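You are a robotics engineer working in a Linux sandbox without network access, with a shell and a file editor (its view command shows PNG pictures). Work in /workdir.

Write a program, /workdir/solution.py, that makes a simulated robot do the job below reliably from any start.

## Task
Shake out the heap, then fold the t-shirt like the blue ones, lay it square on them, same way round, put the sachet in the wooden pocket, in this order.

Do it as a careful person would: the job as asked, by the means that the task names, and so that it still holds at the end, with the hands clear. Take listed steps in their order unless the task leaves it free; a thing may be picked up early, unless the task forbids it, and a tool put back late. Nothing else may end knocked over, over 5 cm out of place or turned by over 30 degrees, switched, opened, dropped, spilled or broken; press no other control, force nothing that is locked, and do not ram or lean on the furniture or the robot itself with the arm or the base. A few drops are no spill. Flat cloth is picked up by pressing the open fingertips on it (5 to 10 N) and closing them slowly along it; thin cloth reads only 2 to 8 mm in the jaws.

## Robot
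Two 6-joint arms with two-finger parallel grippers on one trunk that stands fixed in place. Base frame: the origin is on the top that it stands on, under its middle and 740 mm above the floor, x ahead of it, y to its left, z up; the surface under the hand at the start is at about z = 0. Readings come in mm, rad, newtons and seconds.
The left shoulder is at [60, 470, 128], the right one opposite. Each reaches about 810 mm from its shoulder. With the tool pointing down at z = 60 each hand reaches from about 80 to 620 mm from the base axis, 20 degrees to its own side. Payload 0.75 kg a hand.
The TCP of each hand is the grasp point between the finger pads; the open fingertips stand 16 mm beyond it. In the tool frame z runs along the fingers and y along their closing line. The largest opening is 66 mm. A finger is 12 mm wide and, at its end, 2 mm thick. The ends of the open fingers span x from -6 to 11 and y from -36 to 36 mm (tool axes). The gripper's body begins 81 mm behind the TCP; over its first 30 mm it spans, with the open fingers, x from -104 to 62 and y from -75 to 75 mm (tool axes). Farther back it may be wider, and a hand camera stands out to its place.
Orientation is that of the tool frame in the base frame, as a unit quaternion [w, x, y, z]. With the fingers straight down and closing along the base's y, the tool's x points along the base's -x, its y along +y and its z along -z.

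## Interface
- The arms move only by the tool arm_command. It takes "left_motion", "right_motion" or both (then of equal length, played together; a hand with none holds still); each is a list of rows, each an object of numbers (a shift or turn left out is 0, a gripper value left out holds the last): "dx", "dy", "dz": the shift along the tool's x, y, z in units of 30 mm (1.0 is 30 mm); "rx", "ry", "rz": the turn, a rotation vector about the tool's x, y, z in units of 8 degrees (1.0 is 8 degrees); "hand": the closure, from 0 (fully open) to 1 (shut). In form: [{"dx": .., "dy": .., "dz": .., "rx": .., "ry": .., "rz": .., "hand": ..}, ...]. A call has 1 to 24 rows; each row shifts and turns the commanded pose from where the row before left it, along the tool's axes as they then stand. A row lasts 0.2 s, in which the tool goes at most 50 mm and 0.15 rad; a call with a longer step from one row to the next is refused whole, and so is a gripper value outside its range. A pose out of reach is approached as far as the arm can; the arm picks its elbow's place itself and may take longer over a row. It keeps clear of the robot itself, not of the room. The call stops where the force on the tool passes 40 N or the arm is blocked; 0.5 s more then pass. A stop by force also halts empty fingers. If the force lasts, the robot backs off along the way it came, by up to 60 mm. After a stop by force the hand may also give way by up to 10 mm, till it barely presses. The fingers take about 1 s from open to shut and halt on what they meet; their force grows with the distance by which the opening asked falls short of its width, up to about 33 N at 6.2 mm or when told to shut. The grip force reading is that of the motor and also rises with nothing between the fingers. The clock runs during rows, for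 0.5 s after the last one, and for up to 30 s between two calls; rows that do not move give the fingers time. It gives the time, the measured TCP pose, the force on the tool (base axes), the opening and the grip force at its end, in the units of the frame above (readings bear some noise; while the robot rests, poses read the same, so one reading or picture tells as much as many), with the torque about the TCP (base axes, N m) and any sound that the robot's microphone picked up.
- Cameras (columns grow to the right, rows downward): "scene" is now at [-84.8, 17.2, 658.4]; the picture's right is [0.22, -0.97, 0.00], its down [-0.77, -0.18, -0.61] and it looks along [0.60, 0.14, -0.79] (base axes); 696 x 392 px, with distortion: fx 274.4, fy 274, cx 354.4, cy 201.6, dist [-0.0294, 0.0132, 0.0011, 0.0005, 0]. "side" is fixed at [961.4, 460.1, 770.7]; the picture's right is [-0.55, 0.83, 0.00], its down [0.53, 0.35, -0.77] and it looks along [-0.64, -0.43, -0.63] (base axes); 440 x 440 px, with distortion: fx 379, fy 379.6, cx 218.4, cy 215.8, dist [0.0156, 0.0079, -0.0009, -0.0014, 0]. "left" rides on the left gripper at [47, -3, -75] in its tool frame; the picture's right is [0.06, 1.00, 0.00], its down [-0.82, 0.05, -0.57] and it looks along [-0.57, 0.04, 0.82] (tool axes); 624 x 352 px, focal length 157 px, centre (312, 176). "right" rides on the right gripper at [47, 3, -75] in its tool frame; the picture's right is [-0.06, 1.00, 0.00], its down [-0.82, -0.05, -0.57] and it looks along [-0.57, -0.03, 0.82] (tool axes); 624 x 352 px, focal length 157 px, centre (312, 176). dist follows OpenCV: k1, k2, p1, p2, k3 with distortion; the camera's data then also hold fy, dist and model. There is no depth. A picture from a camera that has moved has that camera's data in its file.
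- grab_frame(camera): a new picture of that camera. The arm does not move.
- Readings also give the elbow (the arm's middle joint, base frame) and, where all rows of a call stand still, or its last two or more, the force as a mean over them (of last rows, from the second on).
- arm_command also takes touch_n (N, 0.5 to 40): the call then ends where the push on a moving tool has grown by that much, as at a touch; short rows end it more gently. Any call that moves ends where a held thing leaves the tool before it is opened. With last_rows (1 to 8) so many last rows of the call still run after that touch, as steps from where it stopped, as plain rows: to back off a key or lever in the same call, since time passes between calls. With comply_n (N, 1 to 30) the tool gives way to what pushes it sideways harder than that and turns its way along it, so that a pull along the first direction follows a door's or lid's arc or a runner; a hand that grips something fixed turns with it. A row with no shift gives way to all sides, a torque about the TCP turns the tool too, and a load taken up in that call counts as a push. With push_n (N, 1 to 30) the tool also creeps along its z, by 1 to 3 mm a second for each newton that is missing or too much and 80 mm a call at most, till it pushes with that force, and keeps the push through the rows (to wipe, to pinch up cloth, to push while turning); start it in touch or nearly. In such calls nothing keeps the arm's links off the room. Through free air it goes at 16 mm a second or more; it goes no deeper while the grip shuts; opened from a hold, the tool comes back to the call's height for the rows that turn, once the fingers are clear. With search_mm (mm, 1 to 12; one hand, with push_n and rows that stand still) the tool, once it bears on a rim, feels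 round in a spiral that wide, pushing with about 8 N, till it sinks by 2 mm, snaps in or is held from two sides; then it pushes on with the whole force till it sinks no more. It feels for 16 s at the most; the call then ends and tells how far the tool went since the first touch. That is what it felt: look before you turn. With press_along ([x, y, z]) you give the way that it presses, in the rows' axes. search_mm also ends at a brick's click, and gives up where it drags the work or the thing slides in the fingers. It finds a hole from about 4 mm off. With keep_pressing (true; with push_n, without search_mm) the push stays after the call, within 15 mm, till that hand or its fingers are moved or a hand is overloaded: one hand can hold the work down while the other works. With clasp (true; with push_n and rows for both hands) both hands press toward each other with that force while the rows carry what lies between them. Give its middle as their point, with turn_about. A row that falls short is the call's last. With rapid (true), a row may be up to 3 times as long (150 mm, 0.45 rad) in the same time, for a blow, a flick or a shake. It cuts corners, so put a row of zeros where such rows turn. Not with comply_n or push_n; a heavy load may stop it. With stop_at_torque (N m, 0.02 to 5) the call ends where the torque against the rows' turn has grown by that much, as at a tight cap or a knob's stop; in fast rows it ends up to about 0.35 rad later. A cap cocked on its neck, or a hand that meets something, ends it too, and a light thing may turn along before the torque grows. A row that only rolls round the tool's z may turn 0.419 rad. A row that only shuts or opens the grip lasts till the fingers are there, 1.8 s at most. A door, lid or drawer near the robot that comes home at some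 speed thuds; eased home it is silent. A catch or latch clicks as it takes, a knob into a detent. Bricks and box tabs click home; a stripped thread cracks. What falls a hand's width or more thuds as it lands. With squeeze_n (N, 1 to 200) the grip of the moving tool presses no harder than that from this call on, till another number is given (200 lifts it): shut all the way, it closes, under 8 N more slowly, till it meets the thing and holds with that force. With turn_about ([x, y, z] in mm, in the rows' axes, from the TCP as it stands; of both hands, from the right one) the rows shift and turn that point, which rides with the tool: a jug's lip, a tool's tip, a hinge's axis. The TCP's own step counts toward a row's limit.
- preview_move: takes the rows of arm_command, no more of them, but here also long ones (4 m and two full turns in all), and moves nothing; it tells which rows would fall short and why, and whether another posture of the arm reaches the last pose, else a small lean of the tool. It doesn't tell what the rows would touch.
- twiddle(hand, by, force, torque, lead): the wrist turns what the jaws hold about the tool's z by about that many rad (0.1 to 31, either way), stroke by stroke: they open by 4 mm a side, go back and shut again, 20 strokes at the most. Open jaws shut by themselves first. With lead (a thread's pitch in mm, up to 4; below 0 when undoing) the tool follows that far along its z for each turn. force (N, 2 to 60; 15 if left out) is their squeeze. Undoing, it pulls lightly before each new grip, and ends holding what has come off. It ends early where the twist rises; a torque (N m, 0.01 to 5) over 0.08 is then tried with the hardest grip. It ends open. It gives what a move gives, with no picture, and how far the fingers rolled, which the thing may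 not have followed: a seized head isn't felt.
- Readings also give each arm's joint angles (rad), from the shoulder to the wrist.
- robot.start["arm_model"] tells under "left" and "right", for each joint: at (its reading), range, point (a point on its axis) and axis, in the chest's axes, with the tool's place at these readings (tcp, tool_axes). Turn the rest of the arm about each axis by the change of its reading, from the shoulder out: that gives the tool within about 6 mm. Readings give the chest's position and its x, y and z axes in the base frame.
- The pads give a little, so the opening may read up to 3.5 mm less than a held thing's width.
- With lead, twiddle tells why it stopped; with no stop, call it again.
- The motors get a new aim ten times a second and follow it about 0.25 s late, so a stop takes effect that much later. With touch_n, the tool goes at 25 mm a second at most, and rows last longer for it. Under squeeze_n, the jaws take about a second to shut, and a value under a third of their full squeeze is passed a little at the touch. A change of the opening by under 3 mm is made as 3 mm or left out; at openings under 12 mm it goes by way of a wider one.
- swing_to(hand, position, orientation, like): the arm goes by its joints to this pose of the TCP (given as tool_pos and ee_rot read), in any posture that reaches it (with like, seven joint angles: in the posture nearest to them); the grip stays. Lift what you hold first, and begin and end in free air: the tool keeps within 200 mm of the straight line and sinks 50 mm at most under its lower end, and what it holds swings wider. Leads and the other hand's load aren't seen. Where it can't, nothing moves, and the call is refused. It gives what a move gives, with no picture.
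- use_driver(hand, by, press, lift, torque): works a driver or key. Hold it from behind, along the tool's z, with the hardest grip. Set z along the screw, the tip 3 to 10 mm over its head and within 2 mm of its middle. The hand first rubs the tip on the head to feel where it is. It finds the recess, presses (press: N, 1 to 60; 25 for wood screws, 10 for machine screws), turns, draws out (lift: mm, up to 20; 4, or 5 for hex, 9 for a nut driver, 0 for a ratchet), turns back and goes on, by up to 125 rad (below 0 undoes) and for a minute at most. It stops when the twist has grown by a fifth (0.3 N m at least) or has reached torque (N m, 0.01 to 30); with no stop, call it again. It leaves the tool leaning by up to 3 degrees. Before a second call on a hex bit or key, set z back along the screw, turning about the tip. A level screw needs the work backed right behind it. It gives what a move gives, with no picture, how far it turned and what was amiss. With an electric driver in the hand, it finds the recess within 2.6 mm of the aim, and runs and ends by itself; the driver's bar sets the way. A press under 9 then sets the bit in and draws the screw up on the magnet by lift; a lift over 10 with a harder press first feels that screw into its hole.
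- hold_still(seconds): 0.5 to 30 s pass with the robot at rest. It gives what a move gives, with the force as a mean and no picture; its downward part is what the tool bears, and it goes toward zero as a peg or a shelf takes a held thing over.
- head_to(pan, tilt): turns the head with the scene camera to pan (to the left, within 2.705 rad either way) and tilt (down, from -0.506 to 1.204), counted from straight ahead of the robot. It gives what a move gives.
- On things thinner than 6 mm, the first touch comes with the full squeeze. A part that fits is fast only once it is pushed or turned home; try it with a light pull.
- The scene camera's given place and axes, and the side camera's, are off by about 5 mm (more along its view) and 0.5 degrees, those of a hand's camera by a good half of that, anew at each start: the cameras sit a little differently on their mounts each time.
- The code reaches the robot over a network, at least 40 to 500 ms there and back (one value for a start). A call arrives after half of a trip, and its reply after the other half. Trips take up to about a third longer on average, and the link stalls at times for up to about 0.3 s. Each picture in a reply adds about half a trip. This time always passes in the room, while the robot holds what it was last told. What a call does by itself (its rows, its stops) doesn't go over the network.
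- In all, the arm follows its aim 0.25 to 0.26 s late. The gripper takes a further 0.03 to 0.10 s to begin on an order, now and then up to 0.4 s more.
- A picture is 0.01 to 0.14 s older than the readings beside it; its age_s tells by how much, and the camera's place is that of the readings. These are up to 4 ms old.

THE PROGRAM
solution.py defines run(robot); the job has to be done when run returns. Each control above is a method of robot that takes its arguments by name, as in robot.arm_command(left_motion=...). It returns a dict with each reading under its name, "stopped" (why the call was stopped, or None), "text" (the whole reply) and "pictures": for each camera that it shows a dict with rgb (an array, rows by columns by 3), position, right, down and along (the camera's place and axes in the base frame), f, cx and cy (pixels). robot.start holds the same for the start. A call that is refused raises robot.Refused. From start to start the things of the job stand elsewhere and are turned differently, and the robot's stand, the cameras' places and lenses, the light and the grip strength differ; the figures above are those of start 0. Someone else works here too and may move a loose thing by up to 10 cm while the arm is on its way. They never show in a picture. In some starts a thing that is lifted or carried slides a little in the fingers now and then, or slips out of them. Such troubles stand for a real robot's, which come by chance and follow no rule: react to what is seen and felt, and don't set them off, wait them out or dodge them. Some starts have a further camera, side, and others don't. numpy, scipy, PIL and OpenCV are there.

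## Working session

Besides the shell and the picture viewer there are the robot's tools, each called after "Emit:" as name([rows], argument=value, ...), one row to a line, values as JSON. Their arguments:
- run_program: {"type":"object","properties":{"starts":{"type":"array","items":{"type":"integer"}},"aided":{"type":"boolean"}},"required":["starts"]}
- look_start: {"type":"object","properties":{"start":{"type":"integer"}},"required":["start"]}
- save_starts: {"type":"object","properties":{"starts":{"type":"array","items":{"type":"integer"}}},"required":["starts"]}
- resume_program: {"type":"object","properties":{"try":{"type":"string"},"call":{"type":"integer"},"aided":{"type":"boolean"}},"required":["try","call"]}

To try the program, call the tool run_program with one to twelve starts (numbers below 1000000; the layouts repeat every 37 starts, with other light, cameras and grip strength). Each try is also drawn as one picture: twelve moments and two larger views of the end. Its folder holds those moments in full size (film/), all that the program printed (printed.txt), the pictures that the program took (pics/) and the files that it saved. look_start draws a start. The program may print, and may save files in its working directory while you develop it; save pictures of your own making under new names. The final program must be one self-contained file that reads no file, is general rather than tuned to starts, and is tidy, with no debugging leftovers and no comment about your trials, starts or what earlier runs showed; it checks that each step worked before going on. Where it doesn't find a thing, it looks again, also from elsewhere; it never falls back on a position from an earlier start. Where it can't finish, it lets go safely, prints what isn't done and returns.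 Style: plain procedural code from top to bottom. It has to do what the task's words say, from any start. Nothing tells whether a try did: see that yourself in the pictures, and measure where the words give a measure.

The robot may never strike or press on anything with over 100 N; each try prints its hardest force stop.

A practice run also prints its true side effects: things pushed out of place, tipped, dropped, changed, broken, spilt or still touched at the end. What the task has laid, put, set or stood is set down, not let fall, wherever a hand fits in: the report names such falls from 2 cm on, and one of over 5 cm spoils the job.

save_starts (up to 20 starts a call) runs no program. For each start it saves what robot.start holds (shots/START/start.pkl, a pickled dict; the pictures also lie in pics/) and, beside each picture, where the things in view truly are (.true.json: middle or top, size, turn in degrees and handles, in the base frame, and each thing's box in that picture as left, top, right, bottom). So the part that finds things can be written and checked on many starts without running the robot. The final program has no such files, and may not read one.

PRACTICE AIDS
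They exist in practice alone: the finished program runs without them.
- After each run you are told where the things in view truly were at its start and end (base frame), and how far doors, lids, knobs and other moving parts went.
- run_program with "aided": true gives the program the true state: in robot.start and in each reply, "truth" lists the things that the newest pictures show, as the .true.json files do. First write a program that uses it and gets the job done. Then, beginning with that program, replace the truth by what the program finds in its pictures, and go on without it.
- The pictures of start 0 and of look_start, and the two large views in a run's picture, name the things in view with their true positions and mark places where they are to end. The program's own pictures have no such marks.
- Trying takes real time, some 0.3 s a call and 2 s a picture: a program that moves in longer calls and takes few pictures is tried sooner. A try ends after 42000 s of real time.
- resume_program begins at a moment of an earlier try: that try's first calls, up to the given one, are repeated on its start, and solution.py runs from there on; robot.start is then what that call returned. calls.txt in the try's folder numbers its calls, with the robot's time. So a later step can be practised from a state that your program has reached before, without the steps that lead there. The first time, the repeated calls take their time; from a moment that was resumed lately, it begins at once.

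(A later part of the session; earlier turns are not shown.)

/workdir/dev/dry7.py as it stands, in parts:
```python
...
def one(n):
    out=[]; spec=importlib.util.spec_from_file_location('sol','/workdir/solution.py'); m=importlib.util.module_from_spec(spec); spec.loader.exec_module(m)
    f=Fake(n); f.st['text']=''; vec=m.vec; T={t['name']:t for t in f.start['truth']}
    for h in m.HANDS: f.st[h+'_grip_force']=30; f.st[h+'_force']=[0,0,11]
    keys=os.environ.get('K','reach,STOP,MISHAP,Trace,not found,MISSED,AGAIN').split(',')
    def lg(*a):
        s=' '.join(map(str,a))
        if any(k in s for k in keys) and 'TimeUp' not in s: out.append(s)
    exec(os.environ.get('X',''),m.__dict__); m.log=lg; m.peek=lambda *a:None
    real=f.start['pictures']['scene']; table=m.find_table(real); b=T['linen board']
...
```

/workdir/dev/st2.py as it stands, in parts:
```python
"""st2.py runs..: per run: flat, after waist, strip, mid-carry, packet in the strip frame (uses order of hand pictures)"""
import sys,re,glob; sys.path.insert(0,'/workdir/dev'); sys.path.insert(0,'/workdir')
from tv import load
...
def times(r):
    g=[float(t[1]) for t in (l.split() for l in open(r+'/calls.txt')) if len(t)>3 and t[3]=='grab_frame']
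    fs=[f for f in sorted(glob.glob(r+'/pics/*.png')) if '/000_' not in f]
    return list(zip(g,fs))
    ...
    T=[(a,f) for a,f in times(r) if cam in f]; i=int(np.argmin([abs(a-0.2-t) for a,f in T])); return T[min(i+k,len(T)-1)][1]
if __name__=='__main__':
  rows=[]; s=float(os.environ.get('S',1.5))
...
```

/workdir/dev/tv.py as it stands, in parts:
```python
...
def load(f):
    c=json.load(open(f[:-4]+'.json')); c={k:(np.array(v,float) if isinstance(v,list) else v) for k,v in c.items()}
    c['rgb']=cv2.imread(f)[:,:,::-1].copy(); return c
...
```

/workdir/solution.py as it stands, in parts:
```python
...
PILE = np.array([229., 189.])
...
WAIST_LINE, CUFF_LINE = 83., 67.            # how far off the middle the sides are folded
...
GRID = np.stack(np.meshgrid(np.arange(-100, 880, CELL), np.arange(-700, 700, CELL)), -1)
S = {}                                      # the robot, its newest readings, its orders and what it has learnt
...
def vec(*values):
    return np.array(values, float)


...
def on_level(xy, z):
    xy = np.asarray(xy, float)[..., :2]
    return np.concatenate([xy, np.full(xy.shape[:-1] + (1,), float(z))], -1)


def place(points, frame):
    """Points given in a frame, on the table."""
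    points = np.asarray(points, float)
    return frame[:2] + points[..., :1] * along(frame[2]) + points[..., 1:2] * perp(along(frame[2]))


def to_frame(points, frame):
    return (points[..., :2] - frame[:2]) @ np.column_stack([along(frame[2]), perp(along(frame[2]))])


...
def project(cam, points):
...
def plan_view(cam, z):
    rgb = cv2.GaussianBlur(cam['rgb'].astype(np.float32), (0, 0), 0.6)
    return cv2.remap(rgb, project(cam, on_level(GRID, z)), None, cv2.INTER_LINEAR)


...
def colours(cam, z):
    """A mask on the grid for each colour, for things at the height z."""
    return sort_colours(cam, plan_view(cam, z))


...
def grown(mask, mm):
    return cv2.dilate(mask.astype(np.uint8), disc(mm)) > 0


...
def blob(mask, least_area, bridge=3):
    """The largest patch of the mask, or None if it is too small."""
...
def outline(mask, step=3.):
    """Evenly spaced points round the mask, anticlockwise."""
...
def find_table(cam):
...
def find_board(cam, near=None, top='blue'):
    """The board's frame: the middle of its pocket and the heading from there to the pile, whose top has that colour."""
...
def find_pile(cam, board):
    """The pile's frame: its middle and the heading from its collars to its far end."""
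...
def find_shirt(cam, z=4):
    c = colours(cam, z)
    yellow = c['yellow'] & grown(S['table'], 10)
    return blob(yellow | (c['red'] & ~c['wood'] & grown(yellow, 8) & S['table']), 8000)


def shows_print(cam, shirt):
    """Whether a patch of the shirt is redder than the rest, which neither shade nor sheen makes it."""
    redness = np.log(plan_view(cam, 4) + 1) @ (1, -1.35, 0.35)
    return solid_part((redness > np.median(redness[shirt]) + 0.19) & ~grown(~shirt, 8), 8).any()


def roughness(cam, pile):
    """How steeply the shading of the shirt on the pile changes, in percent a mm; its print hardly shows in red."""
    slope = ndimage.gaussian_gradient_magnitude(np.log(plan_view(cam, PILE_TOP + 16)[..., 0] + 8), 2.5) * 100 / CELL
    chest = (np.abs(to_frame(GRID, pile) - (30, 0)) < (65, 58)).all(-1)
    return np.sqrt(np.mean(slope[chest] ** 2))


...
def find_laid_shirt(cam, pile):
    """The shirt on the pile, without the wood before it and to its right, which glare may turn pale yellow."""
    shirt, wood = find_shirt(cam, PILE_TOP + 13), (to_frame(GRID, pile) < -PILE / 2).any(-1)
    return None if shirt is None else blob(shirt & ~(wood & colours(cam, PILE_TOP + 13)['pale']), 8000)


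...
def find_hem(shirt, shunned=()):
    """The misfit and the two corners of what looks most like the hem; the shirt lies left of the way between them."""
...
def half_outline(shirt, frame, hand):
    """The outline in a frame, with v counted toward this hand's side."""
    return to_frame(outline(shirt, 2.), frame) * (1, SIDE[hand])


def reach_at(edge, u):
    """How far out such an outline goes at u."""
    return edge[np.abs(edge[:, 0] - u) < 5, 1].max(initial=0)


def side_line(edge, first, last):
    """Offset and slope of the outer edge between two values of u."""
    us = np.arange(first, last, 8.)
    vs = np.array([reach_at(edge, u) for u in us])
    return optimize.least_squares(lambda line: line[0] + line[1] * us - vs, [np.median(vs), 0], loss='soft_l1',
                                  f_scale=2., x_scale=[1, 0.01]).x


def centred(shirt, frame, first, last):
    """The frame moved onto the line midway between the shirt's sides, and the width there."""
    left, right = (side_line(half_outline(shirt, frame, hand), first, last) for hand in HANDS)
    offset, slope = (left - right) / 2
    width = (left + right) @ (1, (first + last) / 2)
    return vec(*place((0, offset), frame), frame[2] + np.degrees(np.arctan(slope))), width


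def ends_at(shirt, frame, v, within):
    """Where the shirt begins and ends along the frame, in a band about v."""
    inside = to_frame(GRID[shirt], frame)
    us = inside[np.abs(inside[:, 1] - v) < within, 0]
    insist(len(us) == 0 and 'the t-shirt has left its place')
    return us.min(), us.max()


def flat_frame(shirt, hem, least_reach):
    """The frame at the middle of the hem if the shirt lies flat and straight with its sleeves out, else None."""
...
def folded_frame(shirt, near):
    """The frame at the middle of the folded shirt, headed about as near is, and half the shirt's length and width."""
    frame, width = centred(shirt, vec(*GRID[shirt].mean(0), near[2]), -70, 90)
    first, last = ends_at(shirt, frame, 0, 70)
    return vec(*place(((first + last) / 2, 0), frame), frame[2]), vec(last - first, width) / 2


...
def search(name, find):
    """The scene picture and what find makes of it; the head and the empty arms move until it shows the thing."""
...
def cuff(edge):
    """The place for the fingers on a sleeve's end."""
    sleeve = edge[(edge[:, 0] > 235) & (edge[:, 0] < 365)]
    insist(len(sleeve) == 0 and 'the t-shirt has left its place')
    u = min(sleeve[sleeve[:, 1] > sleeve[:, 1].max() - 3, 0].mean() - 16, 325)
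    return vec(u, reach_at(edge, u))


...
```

View /workdir/view/m1.png

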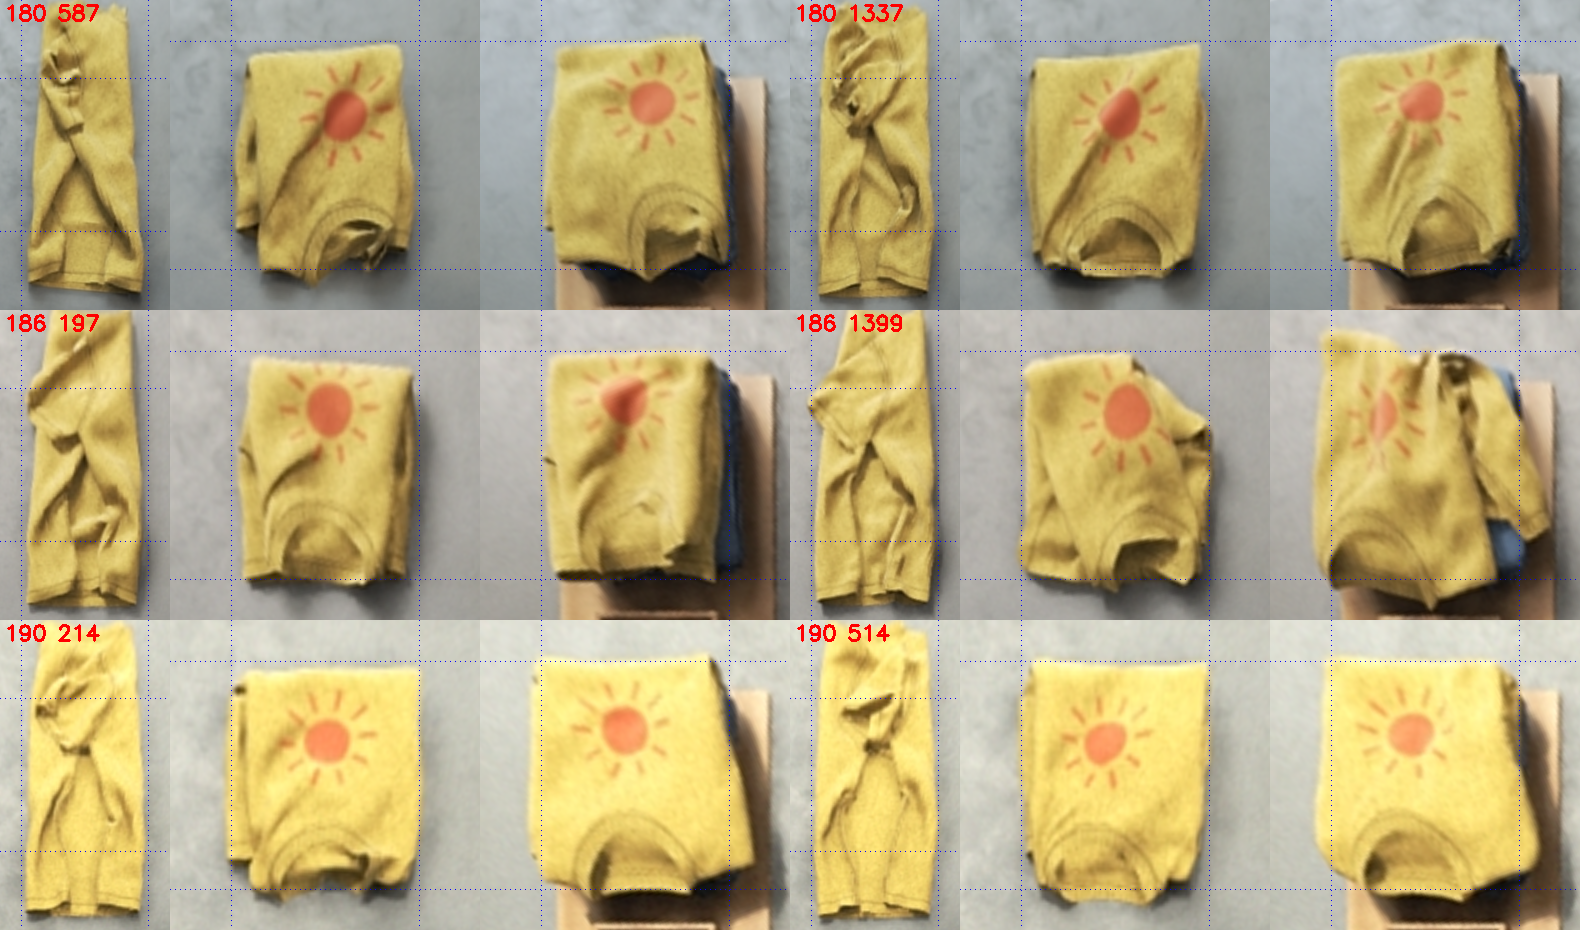

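View /workdir/view/m2.png

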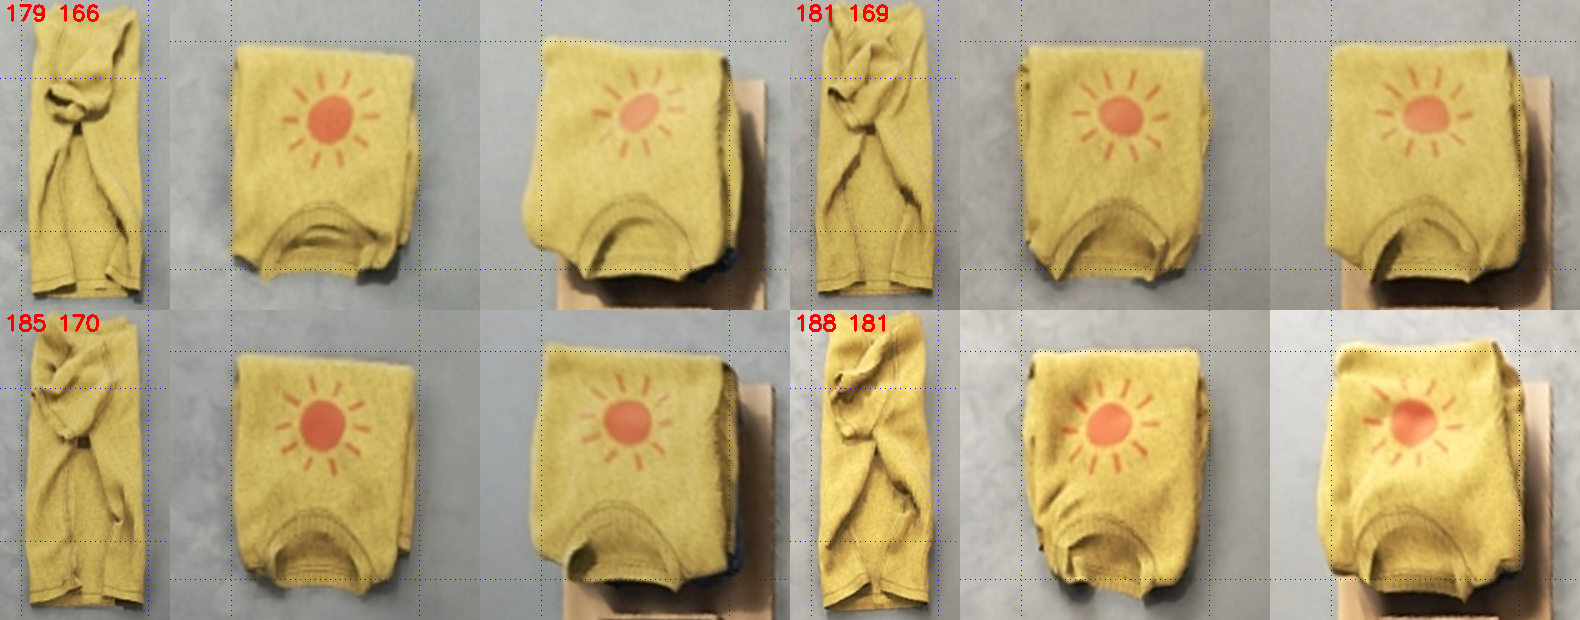

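```bash
cd /workdir/runs; cat > ../dev/att.py <<'E'
"""att.py runs: the fold attempts of runs, found from their pictures alone; table to /tmp/att.pkl"""
import sys,re,os,pickle; sys.path.insert(0,'/workdir/dev'); sys.path.insert(0,'/workdir')
from tv import load
import numpy as np, cv2, solution as m
from st2 import times
from fin3 import view
from multiprocessing import Pool
def f(r):
    T=[(t,f) for t,f in times(r) if 'scene' in f]; m.S['table']=m.find_table(load(T[0][1])); out=[]; pile=None; state=0; info={}
    lines=[float(x) for x in re.search(r'WAIST_LINE, CUFF_LINE = ([\d.]+), ([\d.]+)',open(r+'/solution.py').read()).groups()]
    for i,(t,fn) in enumerate(T):
        cam=load(fn); sh=m.find_shirt(cam)
        if sh is None: continue
        area=sh.sum()*4
        if area>126000:
            mis,hem=m.find_hem(sh); fr=m.flat_frame(sh,hem,0) if mis<5.5 else None
            if fr is not None and not m.shows_print(cam,sh):
                info={'run':r,'lines':lines,'flat':(t,fn,fr),'w0':m.centred(sh,fr,25,215)[1],'cuff0':[m.cuff(m.half_outline(sh,fr,h)) for h in m.HANDS]}; state=1; k=i; continue
        if state==1 and area>88000:
            fr=info['flat'][2]; E=[m.half_outline(sh,fr,h) for h in m.HANDS]
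            if 'waist' not in info and max(m.reach_at(e,55) for e in E)<119:
                info['waist']=(t,fn,fr); info['w1']=np.array([[m.reach_at(e,u) for u in range(20,240,20)] for e in E]); info['cuff']=[m.cuff(e) for e in E]
            continue
        if state==1 and 50000<area<88000 and 'waist' in info:
            fr=info['flat'][2]; E=[m.half_outline(sh,fr,h) for h in m.HANDS]
            if max(m.reach_at(e,u) for e in E for u in(55,280))>119: continue
            info['w2']=np.array([[m.reach_at(e,u) for u in range(20,400,40)] for e in E])
            fr=m.centred(sh,m.vec(*m.GRID[sh].mean(0),fr[2]),-185,170)[0]
            info['strip']=(t,fn,fr); state=2; k=i; out.append(info); continue
        if state==2 and i>=k+2 and area<56000:
            fr,half=m.folded_frame(sh,info['strip'][2]); info['packet']=(t,fn,fr); box=np.ptp(m.to_frame(m.outline(sh),fr),axis=0)
            info['neat']=(round(float(area/box.prod()),2),round(2*half[1]),round(2*half[0])); state=3; pile=None; continue
        if state==3:
            if m.blob(m.colours(cam,42)['blue']&m.grown(m.S['table'],60),25000) is not None:
                b=m.find_board(cam); p=None if b is None else m.find_pile(cam,b)
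                if p is not None: pile=p; k=i
                continue
            if pile is not None and i>k+1:
                dark=(m.plan_view(cam,60).max(-1)<70)&(np.abs(m.to_frame(m.GRID,pile)-(150,-200))<(70,70)).all(-1)&m.S['table']
                s=m.find_laid_shirt(cam,pile)
                if dark.sum()>400 or s is None: continue
                sides = [m.side_line(m.half_outline(s, pile, hand), -60, 85) @ (1, u) for hand in m.HANDS for u in (-60, 85)]
                off = np.r_[np.abs(m.ends_at(s, pile, 0, 70)) - m.PILE[0] / 2, np.array(sides) - m.PILE[1] / 2]-(9,0,0,0,8,5)
                info.update(pile=(t,fn,pile),off=off,larger=off[[0,2,3]]+off[[1,4,5]],rough=m.roughness(cam,pile)); state=0
    return out
def g(r):
    try: return f(r)
    except Exception as e: print(r,repr(e)); return []
if __name__=='__main__':
    with Pool(8) as P: A=sum(P.map(g,sys.argv[1:]),[])
    pickle.dump(A,open(os.environ.get('P','/tmp/att.pkl'),'wb'))
    for a in A:
        print(a['run'][:3],a['run'][-3:],'%4.0f'%a['strip'][0],'w1',a['w1'].sum(0)[[0,2,4,6]].round(),'strip',a['w2'].sum(0)[[1,3,5,6,8]].round(),a.get('neat'),*((np.round(a['off']),np.round(a['larger']),'%.2f'%a['rough']) if 'off' in a else ()))
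E
time python3 ../dev/att.py 036_start* 037_start* 038_start* 039_start* 040_start*
```

```text
036 129  106 w1 [164. 168. 178. 195.] strip [152. 155. 156. 154. 152.] (0.86, 182, 249) [  4.  -6.  -1.  -9.   5. -27.] [ -2.   4. -36.] 1.51
036 130  115 w1 [168. 174. 186. 190.] strip [169. 166. 162. 158. 152.] (0.88, 191, 243) [  6.   2.   0. -11.   4.  -6.] [  8.   4. -17.] 0.31
036 131  119 w1 [178. 180. 193. 200.] strip [167. 170. 168. 164. 158.] (0.9, 192, 245)
036 132  114 w1 [178. 182. 190. 197.] strip [183. 183. 171. 165. 156.] (0.89, 192, 246) [-3.  2.  2. -2. -1. -6.] [-1.  1. -7.] 0.36
036 133  119 w1 [168. 172. 183. 193.] strip [160. 150. 141. 134. 127.] (0.87, 173, 235) [  3.  -2. -11. -11.   4. -24.] [  1.  -6. -35.] 0.43
036 134  116 w1 [167. 174. 180. 185.] strip [175. 175. 167. 161. 153.] (0.9, 186, 242) [  8.   4.  -1.  -2.   1. -16.] [ 11.   0. -18.] 1.52
036 135  112 w1 [174. 179. 188. 192.] strip [172. 159. 150. 146. 138.] (0.88, 179, 243) [ 12.  -7.  -2.  -9.   5. -16.] [  5.   3. -25.] 1.78
036 136  112 w1 [163. 166. 174. 187.] strip [166. 159. 154. 151. 156.] (0.88, 174, 250) [  9.  -4.  -3.  -5.   3. -13.] [  5.   0. -18.] 1.69
036 137  121 w1 [172. 179. 188. 194.] strip [176. 168. 159. 154. 145.] (0.87, 192, 239) [  2.  -6.   7.  -0.   5. -16.] [ -4.  12. -16.] 1.71
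036 138  128 w1 [181. 185. 192. 203.] strip [186. 170. 164. 162. 154.] (0.88, 197, 254) [ 6. -2. 11. -3. -2.  4.] [3. 9. 1.] 2.05
036 140  130 w1 [167. 168. 180. 188.] strip [159. 151. 150. 147. 148.] (0.88, 167, 252) [ 10.   8. -13. -15.   9. -37.] [ 19.  -5. -52.] 1.60
036 178  112 w1 [167. 173. 185. 198.] strip [156. 166. 154. 153. 144.] (0.88, 179, 241) [ -2. -11.   7. -13.   7. -14.] [-13.  14. -27.] 1.85
037 142   98 w1 [179. 182. 190. 198.] strip [184. 189. 180. 177. 168.] (0.92, 200, 244) [ 4.  1. 22. 16.  7. 10.] [ 5. 30. 27.] 0.53
037 143  121 w1 [176. 181. 191. 203.] strip [184. 192. 180. 175. 161.] (0.86, 198, 248) [ 6. -4. 17. 15. 24. -2.] [ 2. 40. 13.] 0.32
037 144  125 w1 [175. 185. 192. 200.] strip [184. 179. 173. 168. 160.] (0.89, 192, 242) [  7.  12.  -1. -23.  12.  21.] [19. 10. -2.] 0.05
037 145  100 w1 [171. 173. 182. 191.] strip [174. 178. 173. 166. 158.] (0.87, 187, 234) [ -1.  -8.   1.  -2.   2. -11.] [ -9.   3. -13.] 1.94
037 146  134 w1 [172. 178. 190. 194.] strip [180. 182. 174. 171. 157.] (0.88, 192, 250) [ 9.  4. 17. -1. 16.  4.] [13. 33.  3.] 0.34
037 147  121 w1 [170. 176. 184. 188.] strip [179. 187. 186. 181. 165.] (0.88, 190, 252) [11. 14. 19.  2. -5. -0.] [25. 14.  2.] 0.34
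037 148  230 w1 [205. 188. 204. 221.] strip [200. 202. 168. 156. 126.] (0.72, 207, 242) [23. 14. 35.  8. 53.  0.] [38. 88.  9.] 1.82
037 149   97 w1 [174. 180. 189. 197.] strip [181. 178. 158. 151. 134.] (0.86, 197, 237) [ 2.  5.  5.  3.  8. -9.] [ 7. 13. -6.] 1.22
037 150  138 w1 [174. 180. 187. 197.] strip [  0. 222. 175. 168. 158.] (0.73, 217, 259) [ 24.  -5.   2. -14. -15. -16.] [ 18. -13. -30.] 0.79
037 151  102 w1 [184. 187. 196. 202.] strip [185. 184. 181. 175. 167.] (0.91, 203, 247) [-2. -8. 27.  6.  7.  9.] [-10.  33.  14.] 1.62
037 152  106 w1 [160. 168. 180. 186.] strip [171. 186. 184. 178. 165.] (0.93, 188, 242) [-1. -8.  8. -5. 10. -5.] [-8. 18. -9.] 1.89
037 153  118 w1 [170. 168. 178. 187.] strip [172. 174. 169. 166. 156.] (0.9, 185, 250) [  7.   5.   0.  -2.  11. -13.] [ 12.  11. -16.] 0.57
038 154  114 w1 [180. 184. 190. 195.] strip [184. 180. 168. 163. 148.] (0.91, 188, 241) [ -4.  -2.  -1.  -0.   6. -17.] [ -6.   5. -17.] 1.78
038 155  106 w1 [184. 191. 198. 198.] strip [189. 184. 172. 168. 158.] (0.93, 195, 236) [ -0.  -6.  -1.   0.  -4. -10.] [-6. -4. -9.] 0.30
038 156  105 w1 [182. 184. 190. 198.] strip [182. 175. 168. 163. 154.] (0.92, 190, 240) [ -2.  -5.   7.   0.   7. -14.] [ -7.  13. -14.] 1.31
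038 157  125 w1 [171. 176. 184. 187.] strip [176. 170. 160. 152. 137.] (0.9, 183, 232)
038 157  539 w1 [168. 180. 186. 195.] strip [166. 155. 151. 147. 144.] None
038 158  141 w1 [179. 184. 196. 203.] strip [189. 191. 184. 179. 164.] (0.87, 198, 258)
038 159  118 w1 [180. 180. 191. 201.] strip [178. 175. 166. 161. 146.] (0.9, 189, 242) [ -3.  -1.   4.  -6.   7. -11.] [ -4.  11. -17.] 1.94
038 160  149 w1 [172. 178. 186. 195.] strip [180. 184. 180. 172. 158.] (0.88, 186, 252) [ 4.  2. 20. 10. -3.  1.] [ 6. 17. 11.] 0.70
038 161  103 w1 [172. 178. 188. 193.] strip [173. 169. 163. 159. 148.] (0.85, 190, 250) [ 4.  9.  3. -0. 12.  1.] [13. 15.  1.] 0.40
038 162  110 w1 [170. 177. 183. 194.] strip [174. 162. 160. 156. 146.] (0.92, 181, 235) [ -1.  -5.   3.   2.   6. -21.] [ -6.  10. -18.] 2.28
038 163  126 w1 [169. 175. 179. 201.] strip [174. 180. 166. 158. 149.] (0.85, 190, 247) [ 0. -9.  3.  1. 10. -2.] [-9. 13. -2.] 1.77
038 164  125 w1 [178. 180. 188. 193.] strip [176. 176. 169. 164. 154.] (0.9, 185, 243) [-2. -9. 20.  2.  4. -8.] [-12.  24.  -6.] 1.95
038 165  125 w1 [176. 177. 186. 194.] strip [178. 162. 152. 148. 142.] (0.89, 181, 232) [ -6. -12.   8.  -4.   9.  -2.] [-18.  17.  -6.] 1.72
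039 166  160 w1 [193. 189. 199. 213.] strip [179. 158. 154. 151. 149.] (0.88, 186, 242) [  4.  -8.   3. -14.  -3. -17.] [ -4.  -1. -30.] 1.61
039 167  111 w1 [166. 174. 180. 190.] strip [168. 160. 157. 156. 144.] (0.9, 182, 234) [ -4.  -2.   2.  -7.  -4. -11.] [ -6.  -1. -18.] 0.24
039 168  310 w1 [163. 172. 181. 185.] strip [170. 171. 157. 148. 124.] (0.85, 176, 236)
039 169  109 w1 [156. 162. 171. 198.] strip [164. 170. 163. 156. 147.] (0.92, 172, 236) [ 2. -3.  6. -4.  0. -2.] [-2.  7. -6.] 0.21
039 170  119 w1 [168. 176. 184. 196.] strip [164. 159. 158. 152. 144.] (0.9, 179, 235) [ -2. -14.   2.   0.   9. -18.] [-16.  11. -17.] 0.38
039 171  115 w1 [168. 171. 178. 181.] strip [178. 182. 174. 170. 163.] (0.86, 191, 252) [ 7.  1. 16.  5. -9.  2.] [8. 6. 6.] 0.20
039 172  118 w1 [174. 182. 189. 202.] strip [170. 156. 149. 150. 132.] (0.89, 178, 233) [  2.  -3.  -7. -10.   1. -20.] [ -1.  -6. -30.] 2.12
039 173  110 w1 [170. 175. 184. 190.] strip [168. 164. 158. 154. 142.] (0.91, 180, 234) [ -3.   7. -12.  -1.  -7. -22.] [  4. -19. -23.] 0.56
039 174  132 w1 [172. 178. 186. 196.] strip [179. 170. 164. 158. 146.] (0.91, 192, 234) [  1.  -7.   4.  -3.   5. -11.] [ -6.   9. -13.] 0.42
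039 175  137 w1 [164. 170. 182. 190.] strip [165. 166. 157. 156. 146.] (0.89, 177, 245) [ -3. -12.   5.  -7.   6. -18.] [-15.  11. -25.] 2.06
039 176  138 w1 [162. 168. 180. 196.] strip [165. 166. 150. 142. 129.] (0.83, 181, 247) [ -1.   5.   9. -11. -21.  -4.] [  5. -12. -15.] 0.44
039 177  102 w1 [176. 179. 188. 193.] strip [176. 164. 161. 158. 148.] (0.91, 186, 244) [ 0.  1. 12.  0. -3.  2.] [1. 9. 2.] 0.33
040 179  104 w1 [173. 178. 189. 198.] strip [168. 168. 163. 159. 156.] (0.92, 189, 238) [ 5. -0. 15. -8. 11. -1.] [ 5. 26. -8.] 0.18
040 180  124 w1 [170. 173. 181. 190.] strip [174. 177. 170. 165. 160.] (0.87, 189, 247) [ 3. -3. 21. -0. 11. -3.] [-0. 32. -3.] 0.45
040 180  501 w1 [186. 185. 182. 206.] strip [166. 154. 143. 136. 127.] (0.85, 174, 242) [  1.   0.  -3. -17. -10. -21.] [  1. -13. -39.] 0.39
040 180  792 w1 [179. 172. 180. 192.] strip [158. 146. 134. 134. 122.] (0.84, 161, 239) [ -5.  -4.  14. -31. -19. -23.] [ -8.  -5. -54.] 0.69
040 180 1260 w1 [167. 173. 185. 196.] strip [168. 169. 162. 158. 154.] (0.9, 177, 238) [ -4.  -2. -11.  -6. -10. -12.] [ -7. -21. -18.] 0.63
040 181  102 w1 [172. 174. 184. 194.] strip [176. 172. 168. 164. 154.] (0.9, 191, 240) [ 6. -5.  3. -2.  0. -0.] [ 1.  4. -2.] 0.17
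040 182  128 w1 [162. 166. 178. 190.] strip [173. 184. 175. 168. 155.] (0.91, 185, 234) [-4. -2.  2.  2. -0.  3.] [-7.  1.  5.] 0.25
040 183  102 w1 [166. 177. 188. 193.] strip [178. 170. 164. 160. 152.] (0.88, 190, 247) [-0. -1. -7. -0. -7.  0.] [ -1. -14.  -0.] 0.20
040 184  122 w1 [166. 173. 183. 192.] strip [177. 178. 171. 167. 152.] (0.89, 187, 242) [-0.  0.  2. -9. -5. -8.] [  0.  -2. -17.] 0.32
040 185  110 w1 [173. 179. 185. 192.] strip [176. 173. 170. 166. 160.] (0.92, 185, 242) [ 3.  3. 10. -2. -3.  2.] [ 6.  7. -0.] 0.19
040 186  123 w1 [161. 168. 179. 186.] strip [168. 164. 156. 154. 141.] (0.91, 176, 231) [ -9.  -2.  -7.  -9. -17. -18.] [-11. -25. -27.] 1.10
040 186  795 w1 [162. 168. 178. 191.] strip [175. 178. 162. 160. 141.] (0.81, 187, 250) [  0.   7.  -1.   5. -24.   7.] [  8. -24.  12.] 0.77
040 186 1308 w1 [152. 166. 179. 190.] strip [178. 174. 168. 163. 155.] (0.85, 188, 240) [ 17.  14.  17.   7.  25. -18.] [ 32.  42. -12.] 1.60
040 187  126 w1 [177. 181. 190. 198.] strip [169. 169. 160. 156. 148.] (0.86, 187, 244) [ -4.   1.  -2. -11.  -7. -15.] [ -2. -10. -26.] 0.26
040 188  113 w1 [158. 158. 176. 183.] strip [165. 167. 161. 157. 150.] (0.87, 181, 253) [10.  9. 13. -4. -3. -2.] [19. 10. -6.] 0.40
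040 189  111 w1 [166. 171. 180. 188.] strip [176. 172. 168. 164. 149.] (0.91, 184, 237) [-6. -5. -7. -5. -2. -3.] [-11.  -8.  -8.] 0.34
040 190  129 w1 [177. 181. 188. 196.] strip [174. 171. 168. 164. 151.] (0.92, 198, 233) [  2.   2.  10.   1.  17. -15.] [  4.  27. -13.] 1.57
040 190  434 w1 [170. 177. 188. 195.] strip [177. 182. 172. 170. 161.] (0.91, 189, 248) [  8.   1.  12.  -0.  12. -14.] [  9.  24. -14.] 1.36
real	4m59.898s
user	8m19.226s
sys	1m7.622s
```

```bash
cd /workdir/runs; cat > ../dev/att2.py <<'E'
import pickle,numpy as np,cv2
A=[a for a in pickle.load(open('/tmp/att.pkl','rb')) if a['w2'][:,1].min()>50 and a['w2'][:,1].sum()<195]
print(len(A))
rows=[]
for k,h in enumerate('LR'):
    X=np.array([[a['cuff'][k][0],a['cuff'][k][1],a['cuff0'][k][1],a['w1'][k][2]-a['lines'][0],a['w1'][k][8],a['w0'],a['cuff'][1-k][1]] for a in A]); y=np.array([a['w2'][k][5:8].mean()-a['lines'][1] for a in A])
    print(h,'mean',y.mean().round(1),'sd',y.std().round(1),'corr u,v,v0,w1,w1@180,w0,other v',[round(float(np.corrcoef(x,y)[0,1]),2) for x in X.T])
    for lo,hi in((0,190),(190,200),(200,210),(210,220),(220,260)):
        s=(X[:,1]>=lo)&(X[:,1]<hi); print('   v',lo,hi,s.sum(),y[s].mean().round(1),y[s].std().round(1))
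    rows.append((X,y))
y=rows[0][1]+rows[1][1]; X=np.c_[rows[0][0][:,:5],rows[1][0][:,:6]]
print('sum sd',y.std().round(1),'corr L,R',np.corrcoef(rows[0][1],rows[1][1])[0,1].round(2),[round(float(np.corrcoef(x,y)[0,1]),2) for x in X.T])
for cols in([1,6],[1,6,10],[0,1,5,6],[1,6,3,8],[1,6,4,9,10],[10],[2,7,10]):
    M=np.c_[np.ones(len(y)),X[:,cols]-X[:,cols].mean(0)]; b=np.linalg.lstsq(M,y,rcond=None)[0]; print(cols,b.round(2),(y-M@b).std().round(1))
lay={}
for a,v in zip(A,y): lay.setdefault(int(a['run'][-3:])%37,[]).append(round(v))
print(sorted(lay.items()))
E
python3 ../dev/att2.py
```

```text
65
L mean 15.6 sd 8.2 corr u,v,v0,w1,w1@180,w0,other v [0.03, 0.11, 0.06, 0.18, -0.04, 0.13, 0.06]
   v 0 190 11 13.6 8.6
   v 190 200 4 8.7 5.7
   v 200 210 17 16.1 8.1
   v 210 220 29 17.6 7.8
   v 220 260 4 10.5 4.2
R mean 9.8 sd 9.1 corr u,v,v0,w1,w1@180,w0,other v [0.13, 0.22, 0.12, 0.2, -0.24, 0.29, 0.21]
   v 0 190 12 4.8 12.5
   v 190 200 15 9.0 10.4
   v 200 210 10 11.8 6.6
   v 210 220 19 11.4 6.1
   v 220 260 9 12.3 6.2
sum sd 8.8 corr L,R -0.49 [0.02, 0.32, 0.11, -0.04, -0.25, 0.05, 0.28, 0.19, 0.16, -0.43, 0.42]
[1, 6] [25.34  0.17  0.12] 8.1
[1, 6, 10] [25.34  0.14  0.08  0.77] 7.6
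[0, 1, 5, 6] [25.34  0.06  0.18  0.1   0.16] 8.0
[1, 6, 3, 8] [25.34  0.16  0.12  0.06  0.2 ] 8.1
[1, 6, 4, 9, 10] [25.34  0.11  0.07 -0.33 -0.39  0.52] 7.0
[10] [25.34  0.94] 7.9
[2, 7, 10] [25.34  0.    0.05  0.89] 7.9
[(0, [32]), (1, [10, 22, 24, 36]), (2, [22]), (3, [36, 22]), (4, [37, 29]), (5, [25, 30, 35]), (6, [28]), (7, [34]), (8, [29]), (9, [23, 14]), (10, [44]), (11, [26]), (12, [38]), (13, [25]), (14, [24]), (15, [25]), (16, [33]), (17, [15]), (18, [20, 20]), (19, [24, 20]), (20, [30, 12]), (21, [31, 24]), (22, [9, 20]), (23, [28, 36]), (24, [13, 18]), (25, [22, 26]), (26, [25, 26]), (27, [27, 20]), (28, [8]), (29, [17, 27]), (30, [20]), (31, [37, 26]), (32, [35, 32, 2, -2, 26]), (33, [28, 29]), (34, [27, 34]), (35, [31, 27]), (36, [40, 32])]
```

```bash
cd /workdir/runs; cat > ../dev/att3.py <<'E'
import sys,pickle,numpy as np,cv2; sys.path.insert(0,'/workdir/dev'); sys.path.insert(0,'/workdir')
from tv import load
import solution as m
A=[a for a in pickle.load(open('/tmp/att.pkl','rb')) if a['w2'][:,1].min()>50 and a['w2'][:,1].sum()<195]
A.sort(key=lambda a:a['w2'][:,5:8].mean(1).sum()-2*a['lines'][1]); ims=[]; s=1.35
for a in A[:11]+A[-4:]:
    row=[]
    for k,W in(('waist',250),('strip',125)):
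        t,fn,_=a[k]; fr=a['flat'][2]; cam=load(fn); uu,vv=np.meshgrid(np.arange(445,-15,-s),np.arange(W,-W,-s),indexing='ij')
        im=cv2.remap(cam['rgb'],m.project(cam,m.on_level(m.place(np.stack([uu,vv],-1),fr),5)),None,cv2.INTER_CUBIC)[:,:,::-1].copy()
        im[::4,int(W/s)]=(255,0,0)
        if k=='waist':
            for (u,v),sg in zip(a['cuff'],(1,-1)): cv2.circle(im,(int((W-sg*(v-18))/s),int((445-u)/s)),3,(0,0,255),-1)
        row.append(im)
    im=np.hstack(row); cv2.putText(im,'%s %d  %d %d'%(a['run'][-3:],t,*(a['w2'][:,5:8].mean(1)-a['lines'][1])),(4,330),0,0.6,(0,0,255),2); ims.append(im)
cv2.imwrite('/workdir/view/m.png',np.vstack([np.hstack(ims[i:i+3]) for i in range(0,len(ims),3)]))
E
python3 ../dev/att3.py
```

```text
(no output)
```

View /workdir/view/m.png

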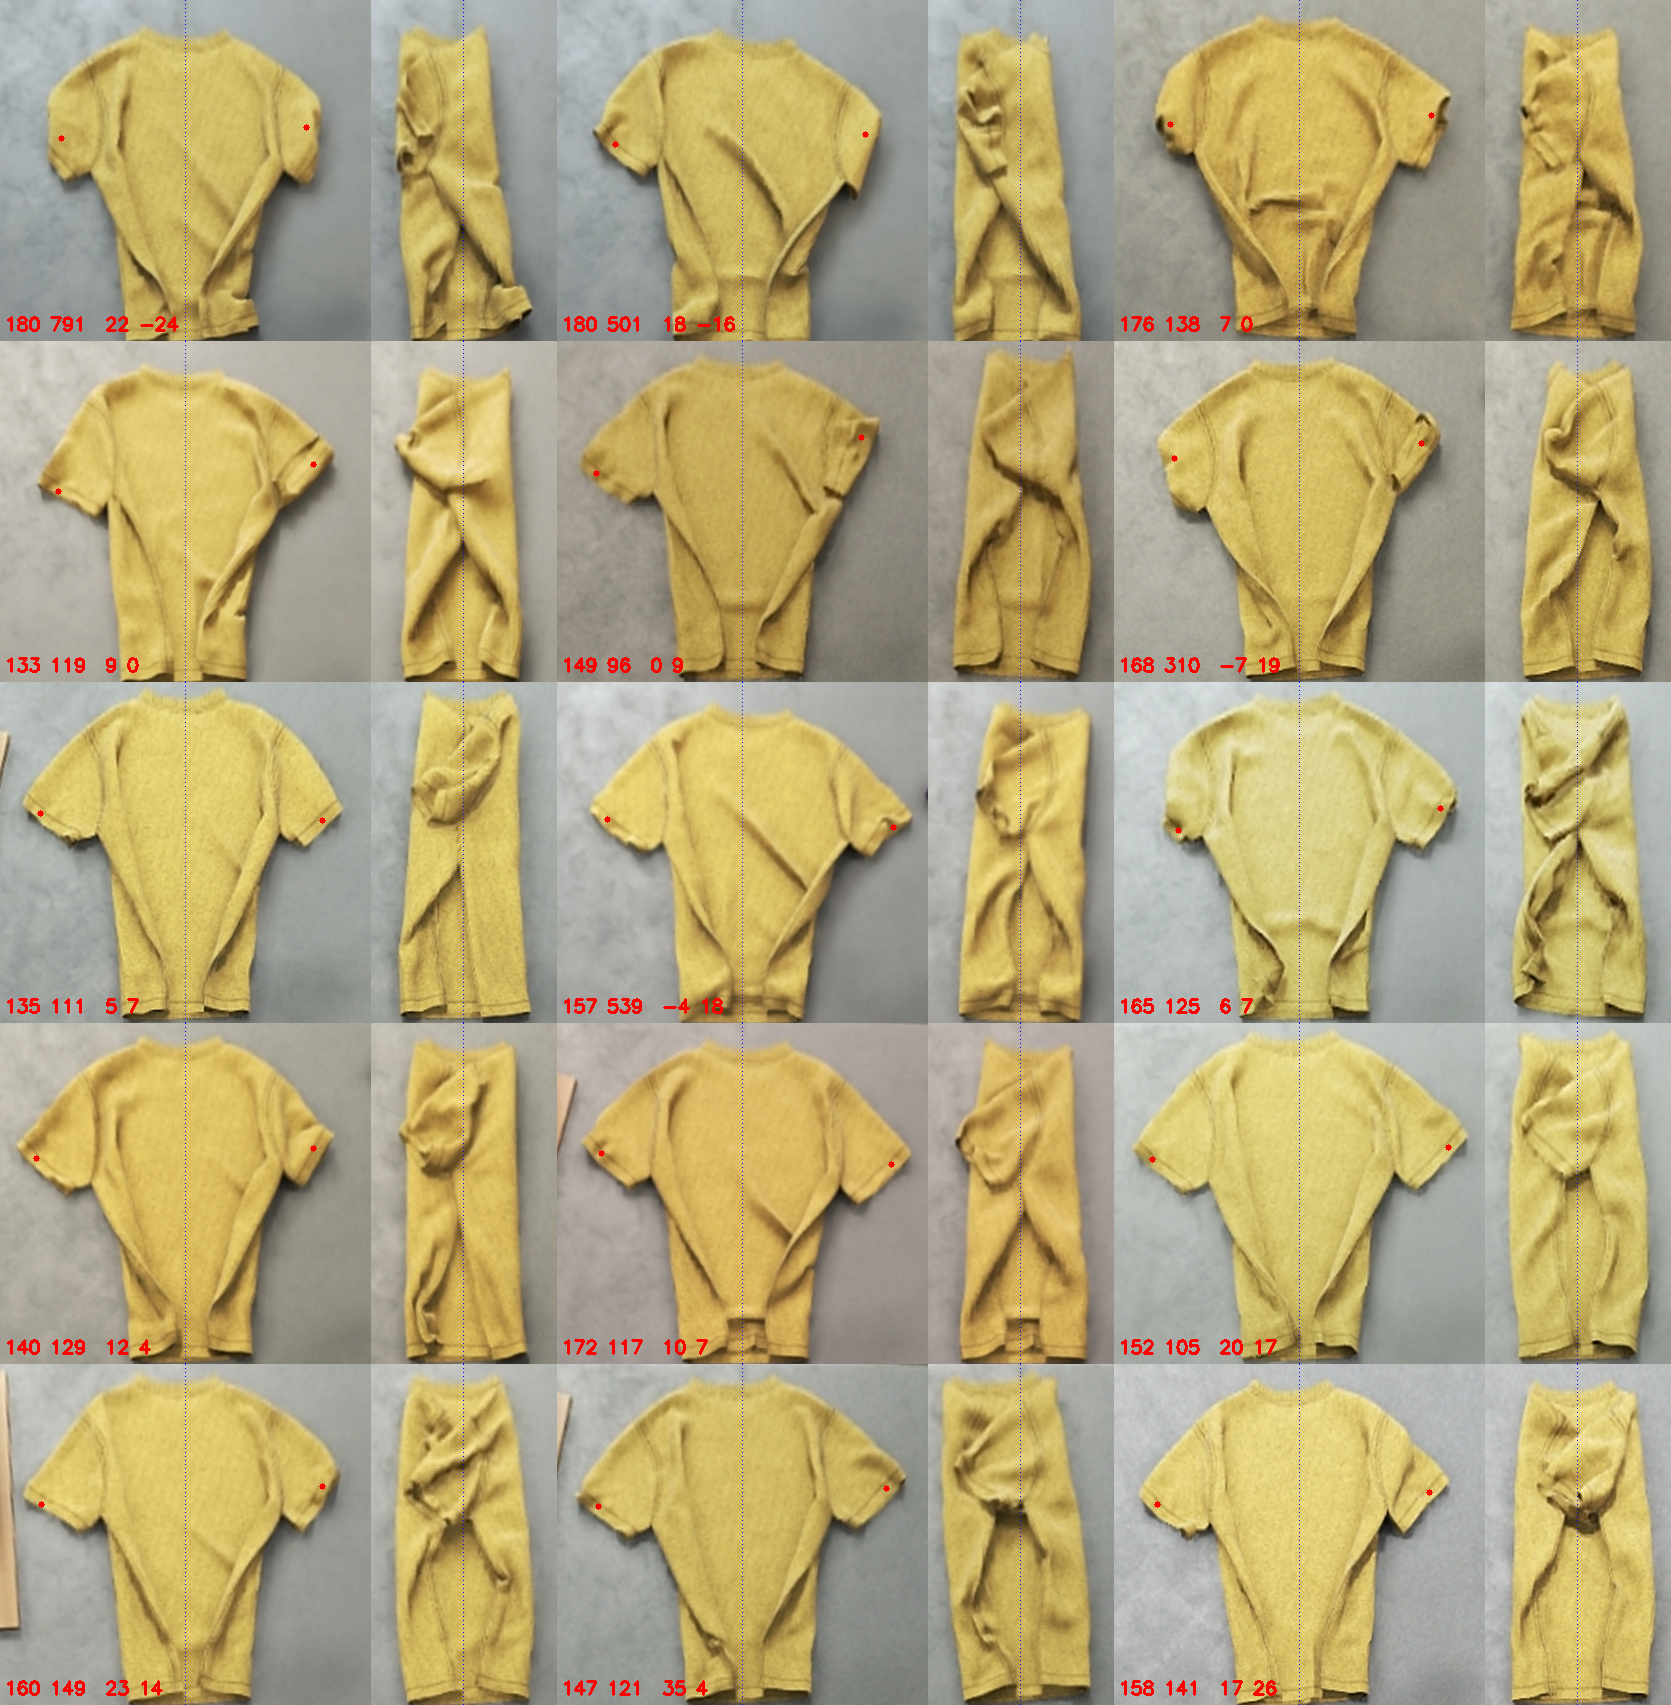

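```bash
cd /workdir/runs; cat > ../dev/att4.py <<'E'
import sys,pickle,numpy as np,cv2; sys.path.insert(0,'/workdir/dev'); sys.path.insert(0,'/workdir')
from tv import load
import solution as m
A=[a for a in pickle.load(open('/tmp/att.pkl','rb')) if a['w2'][:,1].min()>50 and a['w2'][:,1].sum()<195]
L=sorted([(a['cuff'][k][1],k,i) for i,a in enumerate(A) for k in(0,1) if a['cuff'][k][1]<204]); ims=[]; s=0.85
for v,k,i in L:
    a=A[i]; sg=1-2*k; t,fn,fr=a['waist']; cam=load(fn); uu,vv=np.meshgrid(np.arange(400,190,-s),np.arange(90,250,s)*sg,indexing='ij')
    im=cv2.remap(cam['rgb'],m.project(cam,m.on_level(m.place(np.stack([uu,vv],-1),fr),5)),None,cv2.INTER_CUBIC)[:,:,::-1].copy()
    u=a['cuff'][k][0]; cv2.circle(im,(int((v-18-90)/s),int((400-u)/s)),3,(0,0,255),-1); y=a['w2'][:,5:8].mean(1)-a['lines'][1]
    cv2.putText(im,'%s%s u%d v%d/%d'%(a['run'][-3:],'LR'[k],u,v,a['cuff0'][k][1]),(2,14),0,0.5,(0,0,255),1); cv2.putText(im,'own %d sum %d'%(y[k],y.sum()),(2,240),0,0.6,(200,0,0),2); ims.append(im)
n=10
while len(ims)%n: ims.append(ims[0]*0)
cv2.imwrite('/workdir/view/m.png',np.vstack([np.hstack(ims[i:i+n]) for i in range(0,len(ims),n)]))
E
python3 ../dev/att4.py
```

```text
(no output)
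```

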